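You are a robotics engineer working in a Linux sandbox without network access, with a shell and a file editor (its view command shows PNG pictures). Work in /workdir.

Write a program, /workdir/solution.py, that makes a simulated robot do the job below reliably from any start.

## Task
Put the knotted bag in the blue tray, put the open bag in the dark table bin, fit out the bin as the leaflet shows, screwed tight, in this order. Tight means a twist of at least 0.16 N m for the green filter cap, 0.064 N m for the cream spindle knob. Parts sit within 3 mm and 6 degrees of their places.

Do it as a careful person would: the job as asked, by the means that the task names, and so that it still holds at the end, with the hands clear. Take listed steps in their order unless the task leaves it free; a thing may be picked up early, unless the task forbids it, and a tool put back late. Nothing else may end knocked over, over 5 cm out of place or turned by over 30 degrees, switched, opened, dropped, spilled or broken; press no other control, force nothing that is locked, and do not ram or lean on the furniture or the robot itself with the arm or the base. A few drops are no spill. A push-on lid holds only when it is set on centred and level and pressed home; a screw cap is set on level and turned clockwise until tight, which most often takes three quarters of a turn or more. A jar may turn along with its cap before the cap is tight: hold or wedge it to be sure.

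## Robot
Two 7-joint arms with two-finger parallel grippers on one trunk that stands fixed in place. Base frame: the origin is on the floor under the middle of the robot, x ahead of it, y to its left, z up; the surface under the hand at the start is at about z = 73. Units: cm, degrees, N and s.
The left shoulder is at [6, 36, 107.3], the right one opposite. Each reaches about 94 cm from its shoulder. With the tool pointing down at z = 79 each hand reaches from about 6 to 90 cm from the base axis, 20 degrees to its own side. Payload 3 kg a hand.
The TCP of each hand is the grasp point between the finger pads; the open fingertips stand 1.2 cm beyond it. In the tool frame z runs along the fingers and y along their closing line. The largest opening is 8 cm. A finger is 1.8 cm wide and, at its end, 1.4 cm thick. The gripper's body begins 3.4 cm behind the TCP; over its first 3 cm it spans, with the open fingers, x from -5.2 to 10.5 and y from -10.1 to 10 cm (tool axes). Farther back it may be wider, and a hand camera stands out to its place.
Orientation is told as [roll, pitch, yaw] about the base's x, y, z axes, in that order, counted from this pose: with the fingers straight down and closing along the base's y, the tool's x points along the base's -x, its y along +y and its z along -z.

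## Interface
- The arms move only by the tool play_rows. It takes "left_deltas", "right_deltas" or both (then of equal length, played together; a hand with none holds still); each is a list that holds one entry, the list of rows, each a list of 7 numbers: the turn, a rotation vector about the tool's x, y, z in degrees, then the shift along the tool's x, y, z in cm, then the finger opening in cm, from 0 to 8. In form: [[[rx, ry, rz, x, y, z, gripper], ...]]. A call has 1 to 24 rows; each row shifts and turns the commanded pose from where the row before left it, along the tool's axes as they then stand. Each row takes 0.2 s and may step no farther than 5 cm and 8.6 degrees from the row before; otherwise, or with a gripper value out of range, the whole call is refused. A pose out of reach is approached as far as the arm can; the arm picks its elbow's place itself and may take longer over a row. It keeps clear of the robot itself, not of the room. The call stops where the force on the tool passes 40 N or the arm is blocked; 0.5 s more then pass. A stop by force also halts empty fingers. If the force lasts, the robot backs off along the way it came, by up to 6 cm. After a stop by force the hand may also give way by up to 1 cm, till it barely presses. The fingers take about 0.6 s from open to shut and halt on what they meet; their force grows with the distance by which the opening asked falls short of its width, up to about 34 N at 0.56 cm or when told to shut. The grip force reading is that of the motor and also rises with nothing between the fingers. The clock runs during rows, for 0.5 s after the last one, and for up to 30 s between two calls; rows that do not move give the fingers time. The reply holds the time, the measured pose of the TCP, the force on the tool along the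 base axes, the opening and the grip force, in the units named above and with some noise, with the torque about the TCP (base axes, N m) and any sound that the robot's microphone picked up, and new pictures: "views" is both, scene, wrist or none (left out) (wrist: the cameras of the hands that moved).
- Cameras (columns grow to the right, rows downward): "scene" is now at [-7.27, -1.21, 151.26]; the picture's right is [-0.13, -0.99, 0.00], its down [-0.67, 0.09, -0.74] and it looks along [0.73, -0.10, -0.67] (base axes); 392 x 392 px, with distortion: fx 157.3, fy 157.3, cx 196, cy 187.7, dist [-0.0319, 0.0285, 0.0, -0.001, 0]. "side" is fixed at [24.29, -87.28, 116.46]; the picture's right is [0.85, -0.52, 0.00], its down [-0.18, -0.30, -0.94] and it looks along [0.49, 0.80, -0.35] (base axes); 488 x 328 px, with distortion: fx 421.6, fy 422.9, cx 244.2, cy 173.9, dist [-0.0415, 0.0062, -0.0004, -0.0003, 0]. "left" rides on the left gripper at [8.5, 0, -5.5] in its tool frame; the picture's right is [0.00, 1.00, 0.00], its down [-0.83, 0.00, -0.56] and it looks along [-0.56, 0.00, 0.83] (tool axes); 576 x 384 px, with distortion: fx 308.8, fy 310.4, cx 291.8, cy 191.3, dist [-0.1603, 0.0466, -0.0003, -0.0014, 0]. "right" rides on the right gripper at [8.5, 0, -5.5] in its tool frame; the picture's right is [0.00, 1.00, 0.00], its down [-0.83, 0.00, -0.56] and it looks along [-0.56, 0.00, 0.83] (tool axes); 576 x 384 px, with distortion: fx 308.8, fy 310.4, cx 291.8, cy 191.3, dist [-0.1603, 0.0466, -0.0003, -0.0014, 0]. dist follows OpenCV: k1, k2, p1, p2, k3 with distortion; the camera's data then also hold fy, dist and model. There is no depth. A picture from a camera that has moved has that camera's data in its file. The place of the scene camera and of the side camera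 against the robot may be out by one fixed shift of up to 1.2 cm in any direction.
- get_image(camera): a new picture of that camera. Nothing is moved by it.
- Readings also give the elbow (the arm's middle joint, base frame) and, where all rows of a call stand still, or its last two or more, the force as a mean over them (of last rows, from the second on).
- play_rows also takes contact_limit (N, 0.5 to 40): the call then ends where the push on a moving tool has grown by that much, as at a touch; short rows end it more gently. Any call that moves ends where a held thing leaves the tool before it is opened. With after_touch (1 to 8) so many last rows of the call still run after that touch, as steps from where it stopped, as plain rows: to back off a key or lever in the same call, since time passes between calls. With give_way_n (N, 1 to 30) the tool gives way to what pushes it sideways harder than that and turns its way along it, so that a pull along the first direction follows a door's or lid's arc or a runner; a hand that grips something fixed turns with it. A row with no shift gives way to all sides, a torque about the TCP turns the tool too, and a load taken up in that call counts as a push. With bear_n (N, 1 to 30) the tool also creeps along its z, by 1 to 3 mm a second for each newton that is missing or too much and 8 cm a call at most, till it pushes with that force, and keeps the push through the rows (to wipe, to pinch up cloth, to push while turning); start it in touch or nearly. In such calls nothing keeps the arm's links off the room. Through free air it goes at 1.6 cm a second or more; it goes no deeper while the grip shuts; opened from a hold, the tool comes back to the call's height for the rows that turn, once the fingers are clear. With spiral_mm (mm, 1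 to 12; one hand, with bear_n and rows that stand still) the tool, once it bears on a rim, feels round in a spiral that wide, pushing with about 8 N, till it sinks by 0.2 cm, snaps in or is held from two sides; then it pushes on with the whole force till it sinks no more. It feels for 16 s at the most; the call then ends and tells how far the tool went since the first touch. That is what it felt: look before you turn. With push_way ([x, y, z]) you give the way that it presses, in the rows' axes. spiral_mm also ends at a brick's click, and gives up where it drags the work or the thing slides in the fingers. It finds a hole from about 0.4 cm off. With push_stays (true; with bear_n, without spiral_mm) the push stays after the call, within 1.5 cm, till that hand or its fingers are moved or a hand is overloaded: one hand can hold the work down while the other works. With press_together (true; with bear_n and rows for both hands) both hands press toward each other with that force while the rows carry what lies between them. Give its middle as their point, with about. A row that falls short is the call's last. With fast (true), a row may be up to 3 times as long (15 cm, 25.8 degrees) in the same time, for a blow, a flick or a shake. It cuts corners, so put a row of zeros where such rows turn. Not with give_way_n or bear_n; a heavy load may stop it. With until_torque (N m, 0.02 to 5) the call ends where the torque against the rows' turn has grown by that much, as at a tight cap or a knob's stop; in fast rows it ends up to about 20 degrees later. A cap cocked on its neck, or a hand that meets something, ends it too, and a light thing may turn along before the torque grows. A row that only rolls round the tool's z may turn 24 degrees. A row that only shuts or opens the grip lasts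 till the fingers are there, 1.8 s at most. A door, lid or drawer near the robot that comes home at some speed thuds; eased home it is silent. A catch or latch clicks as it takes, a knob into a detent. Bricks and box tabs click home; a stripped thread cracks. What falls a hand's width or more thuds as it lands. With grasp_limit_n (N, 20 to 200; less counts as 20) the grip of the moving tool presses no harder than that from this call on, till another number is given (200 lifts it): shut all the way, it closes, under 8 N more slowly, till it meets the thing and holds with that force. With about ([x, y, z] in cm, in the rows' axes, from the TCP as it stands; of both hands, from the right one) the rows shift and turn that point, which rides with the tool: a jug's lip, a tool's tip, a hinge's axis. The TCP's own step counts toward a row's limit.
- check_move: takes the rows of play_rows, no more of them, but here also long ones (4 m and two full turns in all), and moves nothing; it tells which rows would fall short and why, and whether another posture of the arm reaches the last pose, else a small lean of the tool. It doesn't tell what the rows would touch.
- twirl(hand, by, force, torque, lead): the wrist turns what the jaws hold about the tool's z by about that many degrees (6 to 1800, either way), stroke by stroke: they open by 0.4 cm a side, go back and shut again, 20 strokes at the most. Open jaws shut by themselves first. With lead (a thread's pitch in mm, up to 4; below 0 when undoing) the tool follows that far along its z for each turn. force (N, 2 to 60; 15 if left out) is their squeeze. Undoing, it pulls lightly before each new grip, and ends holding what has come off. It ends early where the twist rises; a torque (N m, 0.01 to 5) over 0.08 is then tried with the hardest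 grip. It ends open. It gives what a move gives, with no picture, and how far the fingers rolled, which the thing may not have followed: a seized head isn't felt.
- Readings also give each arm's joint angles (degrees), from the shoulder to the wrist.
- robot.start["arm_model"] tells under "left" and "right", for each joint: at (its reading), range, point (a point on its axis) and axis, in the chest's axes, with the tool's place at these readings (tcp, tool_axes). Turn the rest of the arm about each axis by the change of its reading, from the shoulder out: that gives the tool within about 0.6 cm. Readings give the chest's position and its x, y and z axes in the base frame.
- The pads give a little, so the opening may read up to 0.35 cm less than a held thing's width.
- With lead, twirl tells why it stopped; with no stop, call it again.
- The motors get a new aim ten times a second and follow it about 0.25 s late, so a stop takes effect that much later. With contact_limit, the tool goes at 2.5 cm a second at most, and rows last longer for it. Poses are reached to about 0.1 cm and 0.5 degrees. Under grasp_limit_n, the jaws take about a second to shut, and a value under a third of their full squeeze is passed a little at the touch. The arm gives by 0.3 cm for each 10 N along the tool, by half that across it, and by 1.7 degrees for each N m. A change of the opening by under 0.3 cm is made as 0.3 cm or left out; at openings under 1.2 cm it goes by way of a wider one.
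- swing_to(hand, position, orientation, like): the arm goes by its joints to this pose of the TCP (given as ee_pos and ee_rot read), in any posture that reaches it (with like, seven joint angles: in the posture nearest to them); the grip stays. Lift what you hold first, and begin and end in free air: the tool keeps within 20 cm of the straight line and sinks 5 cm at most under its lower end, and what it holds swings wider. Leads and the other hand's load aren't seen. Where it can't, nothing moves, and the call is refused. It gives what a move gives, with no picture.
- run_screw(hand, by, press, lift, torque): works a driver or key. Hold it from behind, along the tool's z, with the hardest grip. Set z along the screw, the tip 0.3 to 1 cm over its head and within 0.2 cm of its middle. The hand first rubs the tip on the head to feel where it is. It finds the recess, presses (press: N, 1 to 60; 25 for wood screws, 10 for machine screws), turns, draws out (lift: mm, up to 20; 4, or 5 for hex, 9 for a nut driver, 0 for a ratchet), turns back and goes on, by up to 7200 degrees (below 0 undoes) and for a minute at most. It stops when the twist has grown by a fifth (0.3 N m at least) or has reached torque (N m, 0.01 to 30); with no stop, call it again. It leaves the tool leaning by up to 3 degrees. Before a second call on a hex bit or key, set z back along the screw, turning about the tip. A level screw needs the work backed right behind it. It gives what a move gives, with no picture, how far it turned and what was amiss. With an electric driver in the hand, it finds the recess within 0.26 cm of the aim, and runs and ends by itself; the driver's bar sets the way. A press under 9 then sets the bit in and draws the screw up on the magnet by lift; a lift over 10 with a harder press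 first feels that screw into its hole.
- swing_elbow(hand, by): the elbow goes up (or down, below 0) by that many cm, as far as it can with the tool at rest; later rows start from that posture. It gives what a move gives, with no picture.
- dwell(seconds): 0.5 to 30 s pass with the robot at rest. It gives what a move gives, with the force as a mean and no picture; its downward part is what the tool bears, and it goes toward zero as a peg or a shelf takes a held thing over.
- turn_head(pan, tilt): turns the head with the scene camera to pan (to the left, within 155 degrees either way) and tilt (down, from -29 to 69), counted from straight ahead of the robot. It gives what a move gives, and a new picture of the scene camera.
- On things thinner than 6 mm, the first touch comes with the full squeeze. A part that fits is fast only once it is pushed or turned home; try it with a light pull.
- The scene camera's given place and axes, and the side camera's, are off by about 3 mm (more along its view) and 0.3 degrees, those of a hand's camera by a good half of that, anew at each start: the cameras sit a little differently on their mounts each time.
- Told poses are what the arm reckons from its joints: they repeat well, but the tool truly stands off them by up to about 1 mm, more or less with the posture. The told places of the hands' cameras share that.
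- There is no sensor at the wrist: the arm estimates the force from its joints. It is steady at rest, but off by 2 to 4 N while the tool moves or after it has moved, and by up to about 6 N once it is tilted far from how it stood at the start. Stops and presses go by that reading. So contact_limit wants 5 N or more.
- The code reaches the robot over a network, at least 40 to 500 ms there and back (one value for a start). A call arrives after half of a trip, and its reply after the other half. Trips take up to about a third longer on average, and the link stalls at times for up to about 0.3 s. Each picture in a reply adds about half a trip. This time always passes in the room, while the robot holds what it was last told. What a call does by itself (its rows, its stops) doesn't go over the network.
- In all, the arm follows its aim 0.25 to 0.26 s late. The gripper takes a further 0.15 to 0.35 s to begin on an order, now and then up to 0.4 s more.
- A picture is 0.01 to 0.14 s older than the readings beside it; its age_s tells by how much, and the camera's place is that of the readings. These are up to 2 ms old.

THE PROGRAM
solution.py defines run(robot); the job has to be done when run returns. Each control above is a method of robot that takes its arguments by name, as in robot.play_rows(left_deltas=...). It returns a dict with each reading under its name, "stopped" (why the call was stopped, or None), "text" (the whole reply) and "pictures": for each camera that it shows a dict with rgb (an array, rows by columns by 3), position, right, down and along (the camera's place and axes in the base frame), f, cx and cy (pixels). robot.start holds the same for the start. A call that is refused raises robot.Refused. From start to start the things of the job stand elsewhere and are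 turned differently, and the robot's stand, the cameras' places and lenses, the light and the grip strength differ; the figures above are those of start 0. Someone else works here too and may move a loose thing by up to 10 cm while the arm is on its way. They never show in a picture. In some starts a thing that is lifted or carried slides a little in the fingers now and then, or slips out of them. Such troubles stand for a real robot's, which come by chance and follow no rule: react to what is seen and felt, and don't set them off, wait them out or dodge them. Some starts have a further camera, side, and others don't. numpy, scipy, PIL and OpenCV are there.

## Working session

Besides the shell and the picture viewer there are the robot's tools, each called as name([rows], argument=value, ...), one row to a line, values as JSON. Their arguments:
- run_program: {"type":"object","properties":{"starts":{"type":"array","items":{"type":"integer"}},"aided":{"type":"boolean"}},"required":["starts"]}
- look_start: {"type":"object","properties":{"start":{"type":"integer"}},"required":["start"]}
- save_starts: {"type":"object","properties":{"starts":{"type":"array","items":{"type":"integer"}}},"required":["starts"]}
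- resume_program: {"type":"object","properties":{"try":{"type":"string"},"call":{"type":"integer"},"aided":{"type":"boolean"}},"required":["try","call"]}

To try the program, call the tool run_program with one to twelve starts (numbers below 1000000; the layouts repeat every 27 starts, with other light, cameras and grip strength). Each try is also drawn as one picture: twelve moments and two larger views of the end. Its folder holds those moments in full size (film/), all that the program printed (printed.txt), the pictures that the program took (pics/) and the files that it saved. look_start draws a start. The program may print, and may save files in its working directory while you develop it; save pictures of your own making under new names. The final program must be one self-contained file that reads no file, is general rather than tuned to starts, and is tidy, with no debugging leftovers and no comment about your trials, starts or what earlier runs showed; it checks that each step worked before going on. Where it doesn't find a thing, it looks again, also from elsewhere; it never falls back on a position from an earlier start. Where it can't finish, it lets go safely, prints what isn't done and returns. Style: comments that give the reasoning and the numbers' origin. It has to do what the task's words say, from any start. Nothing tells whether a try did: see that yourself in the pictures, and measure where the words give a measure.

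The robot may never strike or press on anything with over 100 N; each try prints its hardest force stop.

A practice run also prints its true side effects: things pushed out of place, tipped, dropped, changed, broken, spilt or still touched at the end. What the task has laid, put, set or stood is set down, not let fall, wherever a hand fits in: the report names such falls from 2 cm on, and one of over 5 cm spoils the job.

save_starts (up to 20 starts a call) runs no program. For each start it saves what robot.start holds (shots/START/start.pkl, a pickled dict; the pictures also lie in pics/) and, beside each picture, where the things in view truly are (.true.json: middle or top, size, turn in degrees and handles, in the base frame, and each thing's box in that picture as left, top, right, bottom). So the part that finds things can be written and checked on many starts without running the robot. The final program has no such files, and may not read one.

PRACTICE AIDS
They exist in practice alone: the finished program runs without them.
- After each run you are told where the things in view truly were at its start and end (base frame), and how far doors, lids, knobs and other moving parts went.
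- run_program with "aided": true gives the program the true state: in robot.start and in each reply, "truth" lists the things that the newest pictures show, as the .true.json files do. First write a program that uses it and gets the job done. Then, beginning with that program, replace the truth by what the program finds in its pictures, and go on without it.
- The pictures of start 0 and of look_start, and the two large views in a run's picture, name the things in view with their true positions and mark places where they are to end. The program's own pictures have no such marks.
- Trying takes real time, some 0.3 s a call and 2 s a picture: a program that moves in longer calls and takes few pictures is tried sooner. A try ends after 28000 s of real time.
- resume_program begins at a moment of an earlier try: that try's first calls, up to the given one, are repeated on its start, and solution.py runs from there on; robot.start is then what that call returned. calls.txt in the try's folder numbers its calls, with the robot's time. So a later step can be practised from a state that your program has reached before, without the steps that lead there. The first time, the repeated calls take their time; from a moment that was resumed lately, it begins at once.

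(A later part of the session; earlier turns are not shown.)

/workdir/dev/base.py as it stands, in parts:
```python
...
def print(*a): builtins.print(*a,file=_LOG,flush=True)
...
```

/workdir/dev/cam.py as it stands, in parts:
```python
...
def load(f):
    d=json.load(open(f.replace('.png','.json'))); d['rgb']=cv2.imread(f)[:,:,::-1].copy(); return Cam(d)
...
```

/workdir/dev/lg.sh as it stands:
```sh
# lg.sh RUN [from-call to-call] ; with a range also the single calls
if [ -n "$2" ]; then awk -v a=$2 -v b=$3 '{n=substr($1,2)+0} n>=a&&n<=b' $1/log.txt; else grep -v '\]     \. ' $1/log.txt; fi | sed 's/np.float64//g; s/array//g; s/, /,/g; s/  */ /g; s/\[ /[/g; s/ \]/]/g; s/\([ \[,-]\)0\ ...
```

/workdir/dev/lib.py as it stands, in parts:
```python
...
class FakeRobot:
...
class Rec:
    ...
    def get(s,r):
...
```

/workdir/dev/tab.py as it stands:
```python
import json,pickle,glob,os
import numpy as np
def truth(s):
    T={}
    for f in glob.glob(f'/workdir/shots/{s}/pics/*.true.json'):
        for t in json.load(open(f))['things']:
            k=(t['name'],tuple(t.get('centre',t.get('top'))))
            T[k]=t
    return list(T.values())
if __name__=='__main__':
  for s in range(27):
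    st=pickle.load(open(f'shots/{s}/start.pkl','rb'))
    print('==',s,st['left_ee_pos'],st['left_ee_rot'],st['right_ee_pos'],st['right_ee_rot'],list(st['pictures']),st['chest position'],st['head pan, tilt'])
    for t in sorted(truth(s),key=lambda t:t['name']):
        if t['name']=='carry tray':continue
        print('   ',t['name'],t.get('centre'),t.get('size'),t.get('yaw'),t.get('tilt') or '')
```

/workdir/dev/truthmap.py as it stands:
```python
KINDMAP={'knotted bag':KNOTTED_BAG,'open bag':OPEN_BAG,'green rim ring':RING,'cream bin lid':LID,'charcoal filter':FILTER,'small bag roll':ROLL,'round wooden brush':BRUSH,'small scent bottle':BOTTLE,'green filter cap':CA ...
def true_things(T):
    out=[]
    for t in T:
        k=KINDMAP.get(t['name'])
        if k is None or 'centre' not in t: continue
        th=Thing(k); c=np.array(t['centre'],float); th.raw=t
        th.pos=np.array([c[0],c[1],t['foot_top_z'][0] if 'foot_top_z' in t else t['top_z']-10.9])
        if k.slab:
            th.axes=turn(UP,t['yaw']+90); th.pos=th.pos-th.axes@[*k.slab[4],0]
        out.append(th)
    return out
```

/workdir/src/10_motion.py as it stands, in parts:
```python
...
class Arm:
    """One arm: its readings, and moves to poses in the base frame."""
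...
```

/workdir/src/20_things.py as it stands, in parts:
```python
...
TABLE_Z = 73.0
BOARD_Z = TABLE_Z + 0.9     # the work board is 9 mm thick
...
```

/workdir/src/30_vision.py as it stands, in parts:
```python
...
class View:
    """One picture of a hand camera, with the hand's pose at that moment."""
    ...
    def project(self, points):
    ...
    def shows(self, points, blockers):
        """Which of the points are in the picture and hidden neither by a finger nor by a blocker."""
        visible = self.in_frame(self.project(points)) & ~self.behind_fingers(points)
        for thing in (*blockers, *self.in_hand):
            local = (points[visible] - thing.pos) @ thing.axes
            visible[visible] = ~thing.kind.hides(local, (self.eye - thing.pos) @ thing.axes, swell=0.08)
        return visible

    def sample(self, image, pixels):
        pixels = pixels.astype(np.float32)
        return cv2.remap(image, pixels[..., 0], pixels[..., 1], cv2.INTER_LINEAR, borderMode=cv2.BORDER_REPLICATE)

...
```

```bash
cd /workdir && W=220 sh dev/lg.sh runs/025_start178 105 175
```

```text
[105 212s] . r 24 [76.56 -14.05 99.22] [-.3 -.3 157.5] F [-.2 -1.7 .4] T [.23,.1,.2] w 4.9
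[106 215s] . r 8 [71.06 5.04 100.6] [.3 -.3 145.3] F [-1.2 -.9 .5] T [.28,-.29,.27] w 4.9
[107 216s] . r 1 [71.05 5.06 100.65] [.2 -.4 145.4] F [-1.2 -1.1 .] T [.27,-.23,.2] w 4.9 views=wrist
[107 216s] held filter cap d [.01 -. -.03] tilt .0 TRUE d [.06 .01 .01] 0
[107 216s] fit lid 1 merit .36 edges .83 [73.19 3.5 89.21] d [-.03 -.13 .02] ERR [-.01 -. .01] tilt 0
[108 218s] . r 10 [73.28 3.48 96.96] [.2 -.4 144.9] F [-1.4 .4 1.1] T [-.05,-.14,-.02] w 4.9 contact=8.0
[109 219s] . r 1 [73.27 3.49 96.96] [.2 -.3 144.9] F [-1.4 .3 1.1] T [-.05,-.13,-.02] w 4.9 views=wrist
[109 219s] held filter cap d [.01 -. -.02] tilt .0 TRUE d [-.01 -.03 .05] 0
[109 219s] fit lid 2 merit .54 edges .79 [73.18 3.51 89.2] d [-.01 .01 -.] ERR [-.02 .01 .] tilt 0
[110 220s] . r 1 [73.14 3.53 96.06] [-.3 -.6 144.9] F [-1.8 -.6 .2] T [.13,-.17,.01] w 4.9
[111 223s] . r 12 [73.14 3.58 94.01] [-.3 -.6 144.9] F [-1.1 .8 1.9] T [-.01,-.22,.14] w 4.9 contact=6.0 TOUCH
[112 225s] . r 6 [73.15 3.58 94.01] [-.3 -.6 144.9] F [-.5 .6 1.5] T [.07,-.11,-.07] w 4.9 contact=12.0 TOUCH
[112 225s] inserted filter cap off [-.01 .07 .07] feels 2
[112 225s] screw filter cap
[113 226s] . r 2 [73.13 3.54 94.] [.1 -.1 147.3] F [-1. .1 .7] T [.06,-.16,.03] w 5.88
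[114 228s] . r 1 [73.16 3.56 94.01] [-.2 .2 147.3] F [-1.4 -1.1 .2] T [.15,-.15,-.02] w 4.9 grasp_l=200
[115 233s] . r 21 [73.21 3.63 93.83] [-.3 -.4 7.3] F [-7.8 -4.2 24.6] T [.11,-.25,.01] w 4.9 bear_n=25.0
[116 234s] . r 2 [73.22 3.6 93.83] [-.2 -.4 7.3] F [-.5 .8 7.7] T [.09,-.29,.19] w 4.9
[117 239s] . r 20 [73.18 3.57 93.55] [.7 -.3 147.9] F [-.1 -.2 .8] T [-.07,.03,.0] w 5.9
[118 241s] . r 1 [73.19 3.57 93.56] [.7 -.3 147.7] F [-.2 -.2 .9] T [-.07,.03,-.01] w 4.8 grasp_l=200
[119 246s] . r 21 [73.31 3.62 93.04] [.9 -1.2 7.4] F [-2.6 -1.2 24.3] T [-.17,-.24,.19] w 4.73 bear_n=25.0
[120 247s] . r 2 [73.29 3.61 93.04] [.9 -.8 7.5] F [.4 1.6 8.2] T [.05,-.22,.2] w 4.73
[121 252s] . r 20 [73.06 3.49 93.33] [.5 -.3 147.6] F [-1.9 -.4 .2] T [.08,-.01,-.02] w 5.93
[122 254s] . r 1 [73.06 3.51 93.32] [.4 -.3 147.4] F [-1.6 -.5 -.2] T [.12,-.04,-.04] w 4.87 grasp_l=200
[123 258s] . r 21 [73.44 3.68 93.06] [.6 -1. 7.7] F [-7.7 -6.3 24.4] T [-.25,-.2,-.02] w 4.87 bear_n=25.0
[124 259s] . r 2 [73.41 3.69 93.05] [.7 -.8 7.6] F [-.9 -2.2 6.7] T [-.19,-.2,-.15] w 4.87
[125 265s] . r 20 [73. 3.74 93.35] [.4 -.3 147.5] F [-.2 .2 -.3] T [.07,.0,-.09] w 5.88
[126 267s] . r 1 [73.01 3.72 93.34] [.4 -.3 147.4] F [-.2 .5 -.1] T [.07,-.01,-.1] w 4.87 grasp_l=200
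[127 272s] . r 21 [73.58 3.66 92.07] [.5 -1. 8.2] F [-.2 .6 22.6] T [.04,.05,.4] w 4.75 bear_n=25.0
[128 272s] . r 2 [73.53 3.59 92.1] [.5 -.5 7.5] F [-1.2 1. 8.2] T [.27,-.18,.04] w 4.75
[129 278s] . r 20 [73.1 3.49 93.17] [.5 -.1 147.3] F [-.3 -.6 .1] T [.33,-.03,-.01] w 5.95
[130 279s] . r 1 [73.08 3.52 93.13] [.5 -.1 142.4] F [-1.9 -1.3 -.1] T [.28,-.27,-.07] w 5.95
[131 280s] . r 1 [73.09 3.5 93.12] [.5 -.1 137.2] F [-2. -1. -.4] T [.03,-.21,.14] w 5.95
[132 280s] . r 1 [73.06 3.52 93.24] [.5 -.1 132.4] F [-1.6 .6 .] T [.05,-.16,-.02] w 5.95
[133 281s] . r 1 [73.03 3.56 93.19] [.5 -.1 127.4] F [-1.4 . .] T [.16,-.15,-.08] w 5.95
[134 282s] . r 1 [73.05 3.54 93.19] [.5 -.2 122.4] F [-1.2 -.8 -.5] T [.17,-.22,-.06] w 5.95
[135 283s] . r 1 [73.04 3.54 93.18] [.5 -.2 117.3] F [-2.7 . .1] T [.01,-.12,.13] w 5.95
[135 283s] torques filter cap 560.0 [(-.07),(0.14),(-.02),(-.08),(-.06),(0.13)]
[136 285s] . r 6 [73.13 3.55 93.65] [-.1 -.2 147.9] F [-1.7 .3 -.2] T [.08,-.21,-.06] w 5.95
[137 287s] . r 1 [73.14 3.54 93.67] [-.1 -.2 147.7] F [-1.5 .1 .] T [.1,-.23,-.07] w 4.87 grasp_l=200
[138 288s] . r 4 [73.19 3.75 93.64] [-.5 .5 143.5] F [-6.9 -2.6 23.6] T [.14,-.16,.45] w 4.87 bear_n=25.0
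[139 289s] . r 1 [73.22 3.75 93.63] [-.7 .6 138.6] F [-6.9 -.3 22.8] T [-.07,-.18,.49] w 4.87 bear_n=25.0
[140 290s] . r 1 [73.29 3.78 93.6] [-.9 .6 133.4] F [-6.7 -1.9 25.3] T [.05,-.27,.31] w 4.87 bear_n=25.0
[141 290s] . r 1 [73.32 3.82 93.6] [-.9 .5 128.6] F [-3.9 .6 24.6] T [.08,-.43,.59] w 4.87 bear_n=25.0
[142 291s] . r 1 [73.34 3.8 93.6] [-.9 .6 123.6] F [-3.8 .4 24.4] T [.13,-.3,.52] w 4.87 bear_n=25.0
[143 292s] . r 1 [73.35 3.81 93.6] [-.9 .6 118.2] F [-5. 1.4 23.8] T [-.01,-.24,.33] w 4.87 bear_n=25.0
[144 293s] . r 2 [73.36 3.78 93.61] [-.8 .6 117.9] F [-2.7 1.5 7.7] T [.23,-.53,.03] w 4.87
[144 293s] torques filter cap 560.0 [(0.45),(0.49),(0.31),(0.59),(0.52),(0.33)]
[145 296s] . r 6 [73.13 3.35 93.65] [. -.1 146.7] F [-4.9 -4.3 9.6] T [.41,-.25,-.04] w 5.76
[146 298s] . r 1 [73.19 3.42 93.63] [-.1 -.2 146.9] F [-1.4 . 8.1] T [.25,-.26,.02] w 4.87 grasp_l=200
[147 302s] . r 21 [73.24 3.65 93.63] [-.5 -.2 8.] F [-.3 -2.2 25.6] T [-.04,-.38,.44] w 4.87 bear_n=25.0
[148 303s] . r 2 [73.17 3.61 93.64] [-.5 -.1 7.1] F [3. .5 8.7] T [-.04,-.11,-.01] w 4.87
[149 309s] . r 20 [73.11 3.45 93.69] [-.4 -.4 147.] F [-6.9 -5.4 11.2] T [.3,-.52,-.34] w 5.69
[150 310s] . r 1 [72.96 3.58 93.68] [-.5 -.2 143.] F [-6.8 -5.7 9.5] T [.47,-.32,.25] w 5.71
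[151 311s] . r 1 [72.96 3.61 93.64] [-.6 -.1 138.1] F [-6.5 -3.5 10.4] T [.27,-.23,.04] w 5.74
[152 312s] . r 1 [73.01 3.67 93.63] [-.4 -.2 132.9] F [-7.4 -4.2 11.] T [.33,-.51,.27] w 5.74
[153 312s] . r 1 [73. 3.72 93.64] [-.5 .1 127.9] F [-7.9 -3.6 9.4] T [.49,-.44,.31] w 5.71
[154 313s] . r 1 [72.99 3.76 93.64] [-.4 .1 122.9] F [-6.5 -3. 10.3] T [.35,-.37,.17] w 5.71
[155 314s] . r 1 [73.03 3.8 93.65] [-.5 . 118.2] F [-7.9 -3.2 10.8] T [.34,-.51,.1] w 5.74
[155 314s] torques filter cap 730.0 [(0.25),(0.04),(0.27),(0.31),(0.17),(0.1)]
[156 316s] . r 5 [73.25 3.42 93.69] [-.1 -.2 146.3] F [-8. -4.4 10.] T [.32,-.35,-.24] w 5.71
[157 318s] . r 1 [73.28 3.5 93.65] [-.2 -.3 146.7] F [-2.1 .8 9.2] T [.19,-.33,.01] w 4.87 grasp_l=200
[158 319s] . r 4 [73.33 3.6 93.64] [-.4 .1 142.6] F [-1.1 -.4 24.2] T [.12,-.27,.54] w 4.87 bear_n=25.0
[159 320s] . r 1 [73.37 3.61 93.64] [-.4 .1 137.6] F [-1.8 .5 24.2] T [.1,-.29,.54] w 4.87 bear_n=25.0
[160 321s] . r 1 [73.32 3.66 93.64] [-.4 . 132.7] F [-.5 2. 22.7] T [-.03,-.26,.45] w 4.87 bear_n=25.0
[161 322s] . r 1 [73.31 3.66 93.63] [-.4 .1 127.7] F [-4.3 1.1 25.8] T [.11,-.28,.33] w 4.87 bear_n=25.0
[162 322s] . r 1 [73.32 3.68 93.63] [-.4 .1 123.] F [-3.7 2.4 25.8] T [-.09,-.3,.44] w 4.87 bear_n=25.0
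[163 323s] . r 1 [73.34 3.68 93.63] [-.4 .1 117.8] F [-2.7 3.1 24.2] T [-.04,-.35,.6] w 4.87 bear_n=25.0
[164 324s] . r 2 [73.3 3.61 93.64] [-.4 .1 117.3] F [-.4 3.8 8.6] T [.23,-.57,.3] w 4.87
[164 324s] torques filter cap 730.0 [(0.54),(0.54),(0.45),(0.33),(0.44),(0.6)]
[164 324s] leave 
[165 326s] . r 1 [73.23 3.64 93.78] [-.6 .1 117.3] F [-4.8 -1.1 3.4] T [.16,-.39,-.01] w 5.78 grasp_l=200
[166 328s] . r 4 [73.26 3.46 97.08] [.9 .1 116.8] F [-1.3 -.1 -1.9] T [.09,-.23,-.14] w 5.88
[167 329s] . r 2 [73.26 3.44 101.03] [.9 .1 116.8] F [-1. .4 -1.] T [-.04,-.11,-.13] w 7.97
[168 330s] . r 1 [73.27 3.44 101.02] [.9 .1 116.8] F [-1. .4 -1.] T [-.04,-.11,-.13] w 7.97 views=wrist
[168 330s] fit filter cap 1 merit -1.08 edges .22 [73.03 3.29 91.81] d [-.14 -.28 -.07] ERR [-1.67 -.71 -7.34] tilt 2
[168 330s] fit bin 1 merit .29 edges .55 [73.23 3.78 73.98] d [.05 .21 .01] ERR [-.07 .18 .08] tilt 0
[168 330s] fit filter cap 1 merit -.96 edges .26 [73.35 3.93 91.88] d [.13 .15 -.] ERR [-1.35 -.07 -7.27] tilt 2
[168 330s] TROUBLE the filter cap does not show in its place
[168 330s] recover filter cap
[168 330s] leave 
[169 331s] . r 1 [73.27 3.44 101.03] [.9 .1 116.8] F [-1. .4 -1.] T [-.04,-.11,-.13] w 7.97 grasp_l=200
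[170 332s] . r 2 [73.34 3.41 103.99] [.9 .1 116.8] F [-1.4 -.4 -1.3] T [.18,-.16,.1] w 7.97
[170 332s] survey
[171 336s] . r 18 [68.77 -23.66 108.53] [.2 14.9 .] F [-.8 .6 -.4] T [-.02,-.08,.04] w 7.97
[172 339s] . l 11 [68.72 20.13 108.44] [.4 14.9 -.1] F [-.3 1.8 .3] T [-.12,-.08,.18] w 7.94
[173 340s] . l 1 [68.76 20.14 108.37] [.3 14.8 -.1] F [-.3 1.5 -.2] T [-.06,-.08,.19] w 7.94 views=wrist
[174 341s] . r 1 [68.73 -23.66 108.5] [.1 14.9 .1] F [-1.4 -.2 -1.4] T [.02,-.1,-.13] w 7.97 views=wrist
[175 342s] . l 4 [75.62 31.33 105.36] [-.2 8.2 .1] F [.1 .8 -.9] T [-.05,-.08,.09] w 7.94
```

View /workdir/runs/025_start178/film.png

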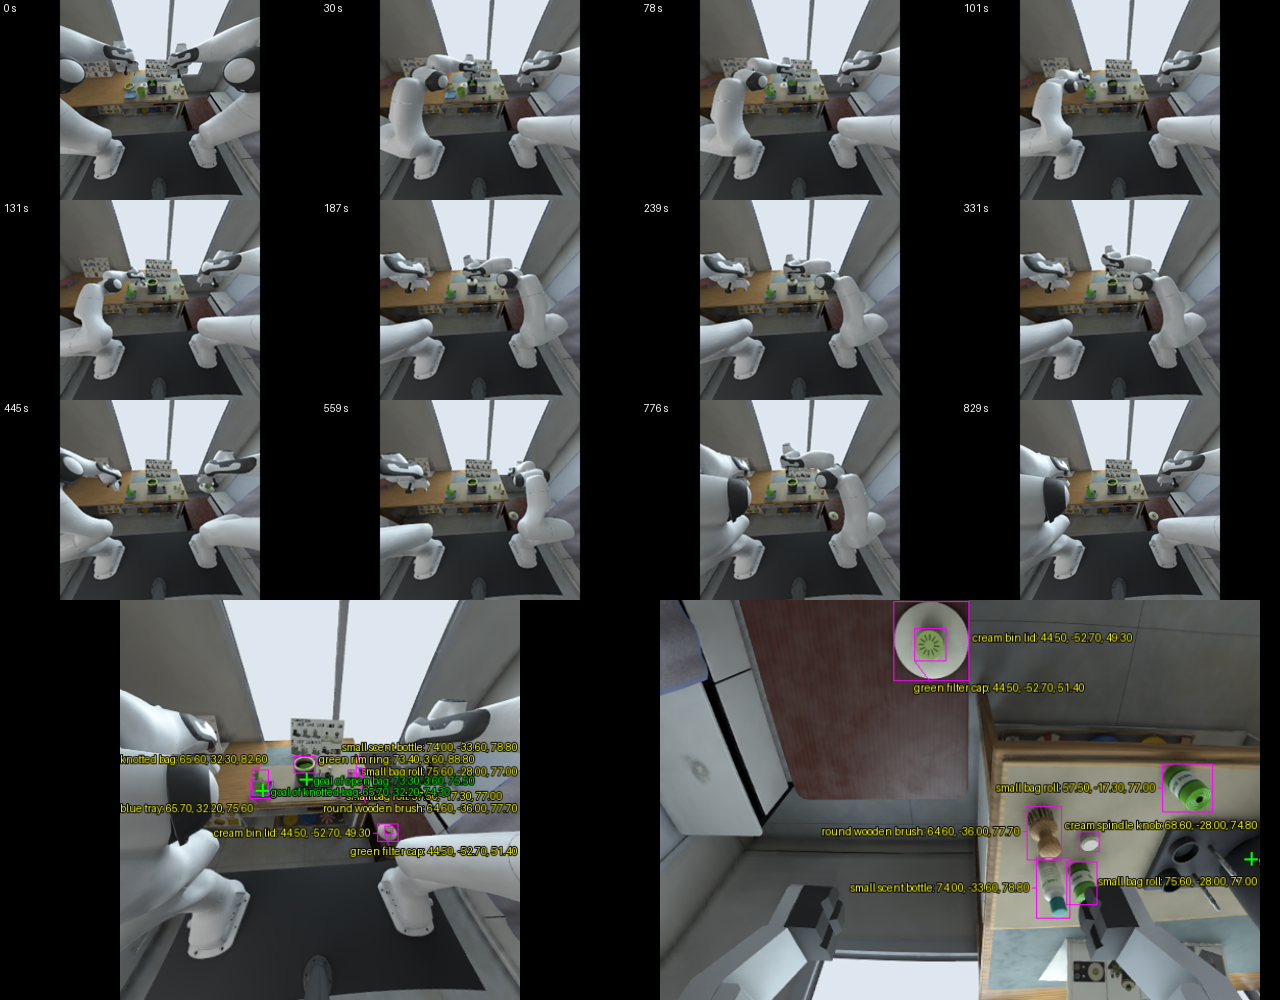

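```bash
cd /workdir && grep -n "STEP\|TROUBLE\|SLIDE" runs/025_start181/log.txt | cut -c1-200 | head -14; grep calib runs/025_start181/log.txt runs/025_start171/log.txt; W=200 sh dev/lg.sh runs/025_start181 45 66
```

```text
57:[10 12s] STEP knotted bag
83:[27 54s] STEP open bag
109:[43 84s] STEP rim ring
121:[50 103s] SLIDE rim ring [-1.51  6.88  6.99] pitch -0.1 tilt 92 at [73.8 10.7 87.5] Fz -2.0
126:[52 106s] SLIDE rim ring [ 0.93 -0.08  0.06] pitch 0.4 tilt 92 at [73.  10.4 84. ] Fz 5.5
131:[54 108s] SLIDE rim ring [ 0.58  0.05 -0.08] pitch -0.4 tilt 92 at [72.6 10.5 83.7] Fz 15.1
133:[54 108s] TROUBLE the left hand does not get to its place
138:[56 111s] SLIDE rim ring [2.43 2.1  6.  ] pitch 0.3 tilt 27 at [75.1 25.4 77.6] Fz -1.0
140:[56 111s] TROUBLE the rim ring left the fingers
180:[76 152s] TROUBLE the rim ring is not to be seen
226:[100 201s] TROUBLE the rim ring is not to be seen
272:[124 251s] STEP rim ring
307:[144 291s] STEP lid
338:[162 321s] STEP filter
runs/025_start181/log.txt:[2 2s] calib right [-0.04 -0.07 -0.13] 0.7604166666666666 [0.06 0.09]
runs/025_start181/log.txt:[4 5s] calib left [-0.15  0.08  0.1 ] 0.875 [0.03 0.09]
runs/025_start171/log.txt:[2 3s] calib left [ 0.01  0.24 -0.08] 0.9166666666666666 [0.01 0.09]
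runs/025_start171/log.txt:[4 9s] calib right [ 0.13 -0.01 -0.37] 0.8854166666666666 [-0.02  0.12]
[45 89s] . l 1 [82.93 37.79 86.92] [. -1. 5.2] F [.3 1. .7] T [-.16,.13,.15] w 7.98 views=wrist
[45 89s] fit rim ring 1 merit .69 edges .78 [83.6 31.67 74.04] d [.02 .05 .09] ERR [. -.03 .14] tilt 0
[46 93s] . l 18 [83.01 37.87 78.24] [.1 . 5.2] F [. -.4 .2] T [.11,.04,.14] w 4.39 contact=8.0
[47 94s] . l 1 [83. 37.88 78.24] [.1 . 5.2] F [. -.5 .5] T [.12,.04,.14] w 4.39 views=wrist
[47 94s] fit rim ring 1 merit .50 edges .74 [83.62 31.66 73.93] d [.02 -.01 -.11] ERR [.02 -.04 .03] tilt 0
[47 94s] fit rim ring 2 merit .61 edges .74 [83.63 31.65 73.94] d [.01 -.01 .01] ERR [.03 -.05 .04] tilt 0
[48 97s] . l 6 [83.11 37.79 75.63] [.1 -.4 4.7] F [. .2 .2] T [-.02,.09,.01] w 4.39 contact=8.0
[49 98s] . l 1 [83.11 37.79 75.65] [. -.4 4.8] F [.1 . .4] T [-.07,.09,.02] w 1.3 grasp_l=200
[49 98s] sight_seat
[50 103s] SLIDE rim ring [-1.51 6.88 6.99] pitch -.1 tilt 92 at [73.8 10.7 87.5] Fz -2.0
[50 103s] . l 21 [72.48 9.86 95.13] [.3 -.1 5.] F [1.3 2.8 -2.] T [.24,.11,.06] w 1.33
[51 104s] . l 1 [72.49 9.78 95.13] [.2 -.1 4.9] F [1.2 2.6 -1.] T [.26,.1,.05] w 1.33 views=wrist
[51 104s] held rim ring d [. . .] tilt .0 TRUE d [-1.36 6.98 13.53] 93
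[51 104s] fit bin 1 merit -.20 edges .53 [73.12 3.39 73.87] d [.08 -.14 -.02] ERR [.02 -.11 -.03] tilt 0
[52 106s] SLIDE rim ring [.93 -.08 .06] pitch .4 tilt 92 at [73. 10.4 84.] Fz 5.5
[52 106s] . l 8 [72.66 9.79 91.7] [-.2 .4 5.] F [.2 4.3 5.5] T [.14,.38,-.17] w 1.33 contact=8.0
[53 107s] . l 1 [72.67 9.79 91.67] [-.2 .4 5.1] F [.6 4.7 5.3] T [.11,.38,-.17] w 1.33 views=wrist
[53 107s] held rim ring d [. . .] tilt .0 TRUE d [-.49 6.86 13.26] 92
[53 107s] fit bin 2 merit -.29 edges .50 [73.13 3.39 73.88] d [. -. .02] ERR [.03 -.01 -.02] tilt 0
[54 108s] SLIDE rim ring [.58 .05 -.08] pitch -.4 tilt 92 at [72.6 10.5 83.7] Fz 15.1
[54 108s] . l 1 [72.74 9.86 91.32] [. -.4 5.2] F [-3.9 9.3 15.1] T [.35,.14,-.07] w 1.33
[54 108s] TROUBLE the left hand does not get to its place
[54 108s] recover rim ring
[54 108s] set_aside
[55 108s] . l 1 [72.75 9.86 91.32] [. -.5 5.2] F [-3.8 9.1 15.3] T [.37,.11,-.08] w 1.33 views=wrist
[55 108s] held rim ring d [. . .] tilt .0 TRUE d [.22 6.88 13.71] 92
[56 111s] SLIDE rim ring [2.43 2.1 6.] pitch .3 tilt 27 at [75.1 25.4 77.6] Fz -1.0
[56 111s] . l 21 [77.6 22.55 91.21] [-.1 .3 -2.7] F [. -2.4 -1.] T [.36,.02,.03] w .0 stopped in row 9 (left hand): the held thing left the tool; the commanded pose is now the measured one
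[56 111s] TROUBLE the rim ring left the fingers
[56 111s] recover rim ring
[56 111s] leave 
[57 112s] . l 1 [77.6 22.58 91.2] [-.1 .3 -2.7] F [.6 -1.6 -1.6] T [.32,.08,.04] w .99 grasp_l=200
[58 114s] . l 7 [77.58 22.64 101.18] [-.1 .3 -2.7] F [1.8 1.2 -1.6] T [-.05,.32,-.03] w .99
[58 114s] survey
[59 116s] . l 4 [68.78 19.89 108.53] [-.3 14.8 .] F [.3 .4 .5] T [-.05,.02,.02] w 7.98
[60 118s] . r 10 [68.8 -24.16 108.43] [-.1 15.2 .1] F [-2. .1 .5] T [-.13,-.25,.12] w 8.01
[61 119s] . l 1 [68.76 19.84 108.52] [-.3 14.8 .] F [1. -.6 -.9] T [.0,.18,.0] w 7.98 views=wrist
[62 120s] . r 1 [68.79 -24.12 108.43] [-.1 15. .1] F [-2.1 -.2 .5] T [.02,-.16,.13] w 8.01 views=wrist
[63 121s] . l 4 [75.7 30.94 105.41] [. 8.3 -.1] F [. -2.5 .] T [.29,-.01,.04] w 7.98
[64 124s] . r 4 [75.64 -35.04 105.49] [. 8.1 -.4] F [-1.2 .9 1.9] T [-.23,-.03,.15] w 8.01
[65 124s] . l 1 [75.67 30.9 105.38] [.1 8.3 -.1] F [-.4 -.7 -1.1] T [.16,-.03,.03] w 7.98 views=wrist
[66 126s] . r 1 [75.63 -35.14 105.36] [. 8.1 -.4] F [-1. 1. 1.9] T [-.17,.03,.1] w 8.01 views=wrist
[66 126s] fit bin 4 merit .44 edges .56 [73.11 3.4 73.89] d [-.02 .01 .01] ERR [.01 -. -.01] tilt 0
[66 126s] fit tray 4 merit .27 edges .60 [65.36 32.17 74.09] d [-.18 .02 .03] ERR [-.24 -.03 .19] tilt 0
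[66 126s] fit lid 4 merit .41 edges .67 [85.06 16.23 73.9] d [.02 -.02 -.01] ERR [-.04 .03 .] tilt 0
[66 126s] fit scent bottle 4 merit .69 edges .81 [74.57 -35.95 73.93] d [. -.01 .02] ERR [-.03 .05 .03] tilt 0
[66 126s] fit brush 4 merit .45 edges .69 [62.67 -40.83 73.88] d [.01 -.02 .] ERR [-.03 .07 -.02] tilt 0
[66 126s] fit bag roll 4 merit .55 edges .70 [74.72 -31.15 73.87] d [.01 -.01 .] ERR [.02 .05 -.03] tilt 0
[66 126s] fit bag roll 4 merit .46 edges .64 [68.58 -19.03 73.95] d [-. -.01 .01] ERR [.08 .07 .05] tilt 0
[66 126s] fit filter cap 4 merit .88 edges .94 [62.66 -27.92 73.91] d [.02 -.03 .01] ERR [.06 .08 .01] tilt 0
[66 126s] fit filter 4 merit .75 edges .88 [56.42 -9.51 73.98] d [.02 -.03 .] ERR [.02 .09 .08] tilt 0
[66 126s] fit spindle knob 4 merit .54 edges .73 [61.5 -21.64 73.94] d [-.01 -.03 .05] ERR [-. .06 .04] tilt 0
[66 126s] fit spindle knob 4 merit .46 edges .65 [83.26 -40.4 73.92] d [-.01 -.04 .01] ERR [-.04 . .02] tilt 0
[66 126s] hunt rim ring
[66 126s] make_out rim ring 4 ((0.05),([75.41,24.84,76.13]),([.09,-.05,-.99])) ((0.05),([75.43,24.84,76.08]),([.08,-.05,-1.])) 2.4s ERR [.41 .04 2.63] yaw -32.0 tilt 18
```

save_starts(starts=[187,200,201,202,203,204,205,206,207,208,209,210,211,212,213,214,215,216,217,218])

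```text
shots/187: start.pkl, pics/000_scene.true.json, pics/000_right.true.json, pics/000_left.true.json, pics/000_side.true.json
shots/200: start.pkl, pics/000_scene.true.json, pics/000_right.true.json, pics/000_left.true.json, pics/000_side.true.json
shots/201: start.pkl, pics/000_scene.true.json, pics/000_right.true.json, pics/000_left.true.json, pics/000_side.true.json
shots/202: start.pkl, pics/000_scene.true.json, pics/000_right.true.json, pics/000_left.true.json, pics/000_side.true.json
shots/203: start.pkl, pics/000_scene.true.json, pics/000_right.true.json, pics/000_left.true.json, pics/000_side.true.json
shots/204: start.pkl, pics/000_scene.true.json, pics/000_right.true.json, pics/000_left.true.json, pics/000_side.true.json
shots/205: start.pkl, pics/000_scene.true.json, pics/000_right.true.json, pics/000_left.true.json, pics/000_side.true.json
shots/206: start.pkl, pics/000_scene.true.json, pics/000_right.true.json, pics/000_left.true.json, pics/000_side.true.json
shots/207: start.pkl, pics/000_scene.true.json, pics/000_right.true.json, pics/000_left.true.json, pics/000_side.true.json
shots/208: start.pkl, pics/000_scene.true.json, pics/000_right.true.json, pics/000_left.true.json, pics/000_side.true.json
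shots/209: start.pkl, pics/000_scene.true.json, pics/000_right.true.json, pics/000_left.true.json, pics/000_side.true.json
shots/210: start.pkl, pics/000_scene.true.json, pics/000_right.true.json, pics/000_left.true.json, pics/000_side.true.json
shots/211: start.pkl, pics/000_scene.true.json, pics/000_right.true.json, pics/000_left.true.json, pics/000_side.true.json
shots/212: start.pkl, pics/000_scene.true.json, pics/000_right.true.json, pics/000_left.true.json, pics/000_side.true.json
shots/213: start.pkl, pics/000_scene.true.json, pics/000_right.true.json, pics/000_left.true.json, pics/000_side.true.json
shots/214: start.pkl, pics/000_scene.true.json, pics/000_right.true.json, pics/000_left.true.json, pics/000_side.true.json
shots/215: start.pkl, pics/000_scene.true.json, pics/000_right.true.json, pics/000_left.true.json, pics/000_side.true.json
shots/216: start.pkl, pics/000_scene.true.json, pics/000_right.true.json, pics/000_left.true.json, pics/000_side.true.json
shots/217: start.pkl, pics/000_scene.true.json, pics/000_right.true.json, pics/000_left.true.json, pics/000_side.true.json
shots/218: start.pkl, pics/000_scene.true.json, pics/000_right.true.json, pics/000_left.true.json, pics/000_side.true.json
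```

```bash
cd /workdir && grep -H calib runs/02[0-5]*/log.txt | sed 's/.*_start//; s/\/log.txt:\[[^]]*\] calib//; s/\[[^]]*\] [0-9.]* / /' | sort -u -k1,2 | tr -s ' ' | paste - - - - | cut -c1-150; cat dev/lib.py; ls shots | tr '\n' ' '; ls -la runs/*/views.pkl | awk '{print $9}' | sed 's/runs.//; s/.views.pkl//' | tr '\n' ' '
```

```text
1 left [-0.01 0.11]	1 right [0. 0.1]	10 left [-0.03 0.12]	10 right [0.02 0.09]
101 left [0.01 0.08]	101 right [-0.01 0.14]	102 left [0.02 0.07]	102 right [0.03 0.12]
103 left [0.04 0.08]	103 right [-0.02 0.11]	104 left [0.09 0.05]	104 right [0.01 0.09]
105 left [0.03 0.07]	105 right [-0.02 0.12]	106 left [-0.12 0.16]	106 right [-0. 0.09]
107 left [0.01 0.08]	107 right [0.03 0.1 ]	108 left [-0.06 0.12]	108 right [0.04 0.09]
109 left [-0. 0.09]	109 right [0.01 0.11]	11 left [-0.01 0.11]	11 right [0.03 0.07]
110 left [0. 0.08]	110 right [0.07 0.05]	111 left [0.03 0.08]	111 right [0.02 0.09]
112 left [-0.01 0.1 ]	112 right [-0.04 0.12]	13 left [0.04 0.08]	13 right [0.08 0.06]
135 left [0.02 0.07]	135 right [0.04 0.06]	138 left [-0.04 0.13]	138 right [-0.06 0.14]
14 left [0.03 0.06]	14 right [0.01 0.09]	140 left [-0.03 0.12]	140 right [0.01 0.1 ]
144 left [-0. 0.09]	144 right [0. 0.1]	145 left [-0.01 0.1 ]	145 right [0.03 0.08]
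146 left [0.01 0.09]	146 right [0.04 0.09]	148 left [0.03 0.09]	148 right [-0. 0.1]
15 left [0.03 0.08]	15 right [0.02 0.08]	152 left [0.02 0.08]	152 right [0.05 0.08]
156 left [0. 0.11]	156 right [0.02 0.1 ]	157 left [0.01 0.09]	157 right [-0.01 0.12]
16 left [0.01 0.07]	16 right [0.02 0.08]	160 left [0.01 0.08]	160 right [0.02 0.08]
161 left [-0.01 0.09]	161 right [0.04 0.08]	162 left [-0. 0.11]	162 right [0.02 0.13]
167 left [0.01 0.09]	167 right [0.05 0.08]	168 left [0.01 0.12]	168 right [0.02 0.1 ]
17 left [0.02 0.07]	17 right [-0.04 0.13]	170 left [0.01 0.08]	170 right [0.01 0.11]
171 left [0.01 0.09]	171 right [-0.02 0.12]	173 left [-0. 0.11]	173 right [0.05 0.09]
174 left [0.05 0.06]	174 right [-0. 0.09]	177 left [0.02 0.1 ]	177 right [-0. 0.1]
178 left [0. 0.11]	178 right [0.1 0.05]	18 left [0.01 0.06]	18 right [0.03 0.07]
181 left [0.03 0.09]	181 right [0.06 0.09]	183 left [0.01 0.09]	183 right [-0.01 0.11]
187 left [-0.42 0.35]	187 right [0.01 0.1 ]	19 left [-0.05 0.12]	19 right [0.02 0.1 ]
2 left [0.01 0.09]	2 right [0.02 0.07]	22 left [0.05 0.06]	22 right [0.02 0.09]
26 left [0.02 0.08]	26 right [0. 0.08]	3 left [0.08 0.06]	3 right [0.02 0.1 ]
4 left [0. 0.08]	4 right [0.04 0.1 ]	5 left [0.04 0.07]	5 right [0.02 0.08]
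7 left [0. 0.1]	7 right [0.04 0.07]	9 left [0.03 0.07]	9 right [0.06 0.06]
import os; os.environ['OPENBLAS_NUM_THREADS']='1'
import sys,glob,pickle,json; sys.path.insert(0,'/workdir/dev')
for _f in sorted(glob.glob('/workdir/src/*.py')): exec(compile(open(_f).read(),_f,'exec'))
from tab import truth
exec(open('/workdir/dev/truthmap.py').read())
class FakeRobot:
    def __init__(s,st): s.start=st
def calib(pic,arm):
    arm.mount=CAMERA_MOUNT; v=View(pic,arm)
    fr=[np.r_[v.axes[:,i]*k,0,0,0] for i,k in((0,.5),(1,.5),(2,.8))]
    p,_,q=fit_edges([v],edges_of_fingertips,arm.pos,arm.axes,fr,3)
    arm.mount=CAMERA_MOUNT+(arm.pos-p)@arm.axes; return q
def draw(v,P,centre=None,half=None,size=300,g=.8,txt=''):
    uv=v.project(P) if len(P) else np.zeros((0,2))
    c=(uv.max(0)+uv.min(0))/2 if centre is None else centre; half=half or max(14,np.ptp(uv,axis=0).max()*.62); sc=size/2/half
    M=np.array([[-sc,0,size/2+sc*c[0]],[0,-sc,size/2+sc*c[1]]])
    im=cv2.warpAffine(v.image,M,(size,size),flags=cv2.INTER_CUBIC); im=(255*(np.clip(im,0,255)/255.)**g).astype(np.uint8)
    for u in uv@M[:,:2].T+M[:,2]: cv2.circle(im,(int(round(u[0])),int(round(u[1]))),1,(255,0,0),-1)
    cv2.putText(im,txt,(2,12),0,.4,(255,255,0))
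    return im
def save(f,ims,cols):
    ims=list(ims)
    while len(ims)%cols: ims.append(np.zeros_like(ims[0]))
    cv2.imwrite(f,np.vstack([np.hstack(ims[i:i+cols]) for i in range(0,len(ims),cols)])[:,:,::-1])
np.set_printoptions(precision=2,suppress=True,linewidth=200)
def load_survey(s,run='008'):
    d=pickle.load(open(f'/workdir/runs/{run}_start{s}/views.pkl','rb')); R=FakeRobot(d['start'])
    arms={h:Arm(R,h) for h in('left','right')}; views=[]; T={}
    for r in d['rec']:
        for t in r['truth']: T[(t['name'],tuple(t.get('centre',t.get('top'))))]=t
    for i,r in enumerate(d['rec']):
        a=arms[r['side']]; a.pos,a.axes,a.width=r['pos'],r['axes'],r['width']
        if i<2: calib(r['pic'],a)
        else: views.append(View(r['pic'],a))
    return views,true_things(T.values()),arms
def sethue(views,arms):
    G=np.array([(x,y,BOARD_Z) for x in np.arange(60,89,1.) for y in np.arange(-36,37,1.)])
    for v0,v1 in((views[0],views[2]),(views[1],views[3])):
        h=v0.sample(v0.tones,v0.project(G[v0.shows(G,[])])[None])[0][:,1:]
        n=(np.abs(h[:,None]-h[None,::5]).max(2)<.02).sum(1); c=h[n.argmax()]; c=np.median(h[np.abs(h-c).max(1)<.03],axis=0)
        del v0.tones; v0.board_hue=v1.board_hue=c
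class Rec:
    def __init__(s,run):
        d=pickle.load(open(f'/workdir/runs/{run}/views.pkl','rb')); s.R=FakeRobot(d['start']); s.rec=d['rec']
    def __iter__(s): return (s.get(r) for r in s.rec)
    def at(s,n): return s.get([r for r in s.rec if r['n']==n][0])
    def get(s,r):
        a=Arm(s.R,r['side']); a.pos,a.axes,a.width,a.mount,a.board_hue=r['pos'],r['axes'],r['width'],r['mount'],r['hue']
        sc=Scene()
        pool=list(sc.things); sc.things=[pool.pop([t.name for t in pool].index(x[0])) for x in r['scene']]
        for t,(n,p,ax,on) in zip(sc.things,r['scene']): t.pos,t.axes,t.rests_on=p,ax,None if on is None else sc.things[on]
        part=None if r['step'] is None else sc.parts[r['step']]
        if r['held']:
            a.held,a.held_pos,a.held_axis=part,*r['held'][1:]; part.pos=None
        v=View(r['pic'],a); v.in_hand=[a.load] if a.held else []
        return r,a,sc,part,v
0 1 10 11 12 13 14 15 16 17 18 187 19 2 20 200 201 202 203 204 205 206 207 208 209 21 210 211 212 213 214 215 216 217 218 22 23 24 25 26 3 4 5 6 7 8 9 008_start0 008_start1 008_start10 008_start11 008_start2 008_start3 008_start4 008_start5 008_start6 008_start7 008_start8 008_start9 009_start0 010_start0 011_start4 012_start6 014_start6 016_start12 018_start0 018_start12 018_start6 018_start8 019_start8 020_start17 020_start9 021_start1 021_start11 021_start14 021_start15 021_start16 021_start17 021_start18 021_start19 021_start2 021_start4 021_start7 021_start9 022_start1 022_start11 022_start14 022_start15 022_start16 022_start17 022_start18 022_start2 022_start4 
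```

```bash
cd /workdir && cat > /tmp/h.py <<'EOF'
exec(open('/workdir/dev/lib.py').read())
out=[]
for s in sorted(map(int,os.listdir('/workdir/shots'))):
    st=pickle.load(open(f'/workdir/shots/{s}/start.pkl','rb')); R=FakeRobot(st)
    T={}
    for f in glob.glob(f'/workdir/shots/{s}/pics/*.true.json'):
        j=json.load(open(f)); j=j if isinstance(j,list) else j.get('things',j)
        for t in j: T[t['name']]=t
    b=np.array(T['knotted bag']['centre'])
    for h in('left','right'):
        a=Arm(R,h); v=View(st['pictures'][h],a)
        def mode(P):
            P=P[v.shows(P,())]
            if len(P)<20: return np.full(5,np.nan)
            px=v.project(P)[None]; hu=v.sample(v.tones,px)[0,:,1:]; al=np.abs(hu[:,None]-hu).max(2)<.025; k=al[al.sum(1).argmax()]
            return np.r_[np.median(hu[k],0),np.median(v.sample(v.image,px)[0][k],0)]
        m=mode(np.array([(b[0]+x,b[1]+y,BOARD_Z) for x in np.arange(-15,16,1.5) for y in np.arange(-42,34,1.5)]))
        w=mode(np.array([(b[0]+x,b[1]+y,TABLE_Z) for x in np.arange(-15,16,1.) for y in np.arange(39,60,1.)]))
        out.append(np.r_[s,h=='left',m,w])
o=np.array(out)
print('board hue min/max',np.nanmin(o[:,2:4],0),np.nanmax(o[:,2:4],0),'rgb',np.nanmin(o[:,4:7],0),np.nanmax(o[:,4:7],0))
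print('wood hue min/max',np.nanmin(o[:,7:9],0),np.nanmax(o[:,7:9],0))
print(o[o[:,0]==187]); print(o[np.argsort(o[:,2])[[0,1,2,3,-4,-3,-2,-1]]])
EOF
python /tmp/h.py
cat > solution.py <<'EOF'
import numpy as np
def run(robot):
    def show(r, tag):
        t = [(x['name'], x['centre']) for x in r.get('truth', []) if x['name'] in ('green filter cap',)]
        print(tag, r['right_ee_pos'], r['right_ft_force'], r['right_wrist_torque'], r['right_gripper_width'], t)
    show(robot.start, 'start')
    show(robot.play_rows(right_deltas=[[[0,0,0,0,0,-0.3,5.9]]*2], views='wrist'), 'up')
    show(robot.play_rows(right_deltas=[[[0,0,0,0,0,-0.5,5.9]]*4], views='wrist'), 'up')
    raise SystemError('probe only')
EOF
```

```text
board hue min/max [-0.42  0.04] [0.08 0.35] rgb [100.64 106.62  87.86] [198.99 176.91 164.18]
wood hue min/max [-0.62  0.32] [-0.12  0.62]
[[187.     1.    -0.42   0.35 198.99 128.61  87.86  -0.62   0.62 188.42  98.56  50.13]
 [187.     0.     0.01   0.1  141.07 142.25 127.52    nan    nan    nan    nan    nan]]
[[187.     1.    -0.42   0.35 198.99 128.61  87.86  -0.62   0.62 188.42  98.56  50.13]
 [ 19.     1.    -0.07   0.14 131.08 121.16 105.21  -0.26   0.4  148.32 113.36  74.64]
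 [207.     1.    -0.05   0.13 139.04 130.57 113.94  -0.26   0.41 120.4   91.1   58.54]
 [204.     0.    -0.05   0.14 142.07 135.47 117.43    nan    nan    nan    nan    nan]
 [ 13.     0.     0.08   0.06 139.63 151.29 142.67    nan    nan    nan    nan    nan]
 [  3.     1.     0.08   0.07 122.28 132.73 123.66  -0.12   0.34 121.33 106.69  74.68]
 [214.     0.     0.08   0.05 136.   148.6  140.22    nan    nan    nan    nan    nan]
 [205.     0.     0.08   0.04 143.04 155.52 148.61    nan    nan    nan    nan    nan]]
```

resume_program(try="025_start178", call=145, aided=true)

```text
start 178: the program crashed; ended at 299 s after 2 calls; force stops 0; side effects: bin vent is still touched; picture: runs/027_start178/film.png
truly, at the start (base frame, cm): knotted bag middle [73.1, 3.5, 83.8], turned -90.0 degrees; carry tray top [65.6, 32.2, 74.3], turned -90.0 degrees; open bag middle [65.6, 18.0, 78.6]; green rim ring middle [84.2, 38.1, 75.0], turned -99.0 degrees; cream bin lid middle [85.1, 16.3, 75.7], turned -90.0 degrees; charcoal filter middle [57.2, -9.6, 75.0], turned 128.0 degrees; small bag roll middle [57.5, -17.3, 77.0], turned 74.0 degrees; small bag roll middle [75.6, -28.0, 77.0], turned -90.0 degrees; round wooden brush middle [64.6, -36.0, 77.7], turned -90.0 degrees; small scent bottle middle [74.0, -33.6, 78.8], turned -32.0 degrees; green filter cap middle [80.3, -39.8, 75.2], turned -6.0 degrees; cream spindle knob middle [86.4, -14.7, 74.8], turned -121.0 degrees; cream spindle knob middle [68.6, -28.0, 74.8], turned -90.0 degrees; blue tray middle [65.6, 32.2, 75.6], turned -90.0 degrees; dark table bin middle [73.1, -2.0, 81.2], turned -90.0 degrees; beige work board middle [74.1, -1.5, 73.4], turned -90.0 degrees
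truly, at the end (base frame, cm): knotted bag middle [65.6, 32.3, 82.6], turned -90.0 degrees; carry tray top [65.6, 32.2, 74.3], turned -90.0 degrees; open bag middle [72.6, 2.6, 80.2]; green rim ring middle [73.4, 3.6, 88.8], turned -113.0 degrees; cream bin lid middle [73.5, 3.6, 93.1], turned -105.0 degrees; charcoal filter middle [73.6, 3.7, 95.0], turned -137.0 degrees; small bag roll middle [57.5, -17.3, 77.0], turned 74.0 degrees; small bag roll middle [75.6, -28.0, 77.0], turned -90.0 degrees; round wooden brush middle [64.6, -36.0, 77.7], turned -90.0 degrees; small scent bottle middle [74.0, -33.6, 78.8], turned -32.0 degrees; green filter cap middle [73.5, 3.6, 95.2], turned 143.0 degrees; cream spindle knob middle [86.4, -14.7, 74.8], turned -121.0 degrees; cream spindle knob middle [68.6, -28.0, 74.8], turned -90.0 degrees; dark table bin middle [73.2, -2.0, 81.2], turned -90.0 degrees; beige work board middle [74.1, -1.5, 73.4], turned -90.0 degrees; blue tray middle [65.6, 32.2, 75.6], turned -90.0 degrees
start [73.14, 3.35, 93.68] [-4.9, -4.3, 9.6] [0.41, -0.25, -0.04] 5.76 [('green filter cap', [73.5, 3.6, 93.2])]
up [73.08, 3.36, 93.75] [-1.0, -0.4, 1.1] [0.25, -0.25, -0.07] 5.88 [('green filter cap', [73.5, 3.7, 93.2])]
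up [73.1, 3.33, 95.74] [-1.7, -0.1, -2.0] [0.12, -0.17, -0.18] 5.88 [('green filter cap', [73.5, 3.6, 95.2])]
Traceback (most recent call last):
  File "solution.py", line 9, in run
    raise SystemError('probe only')
SystemError: probe only
```

```bash
cd /workdir && python -c "
import cv2,numpy as np,glob
a=[cv2.imread(f) for f in ('shots/187/pics/000_left.png','shots/187/pics/000_right.png','shots/19/pics/000_left.png')]
a.append(cv2.imread(sorted(glob.glob('runs/027_start178/pics/*right.png'))[-1]))
cv2.imwrite('v/a1.png',np.vstack([np.hstack(a[:2]),np.hstack(a[2:])]))"; ls runs/027_start178/pics
```

```text
178_right.json
178_right.png
180_right.json
180_right.png
```

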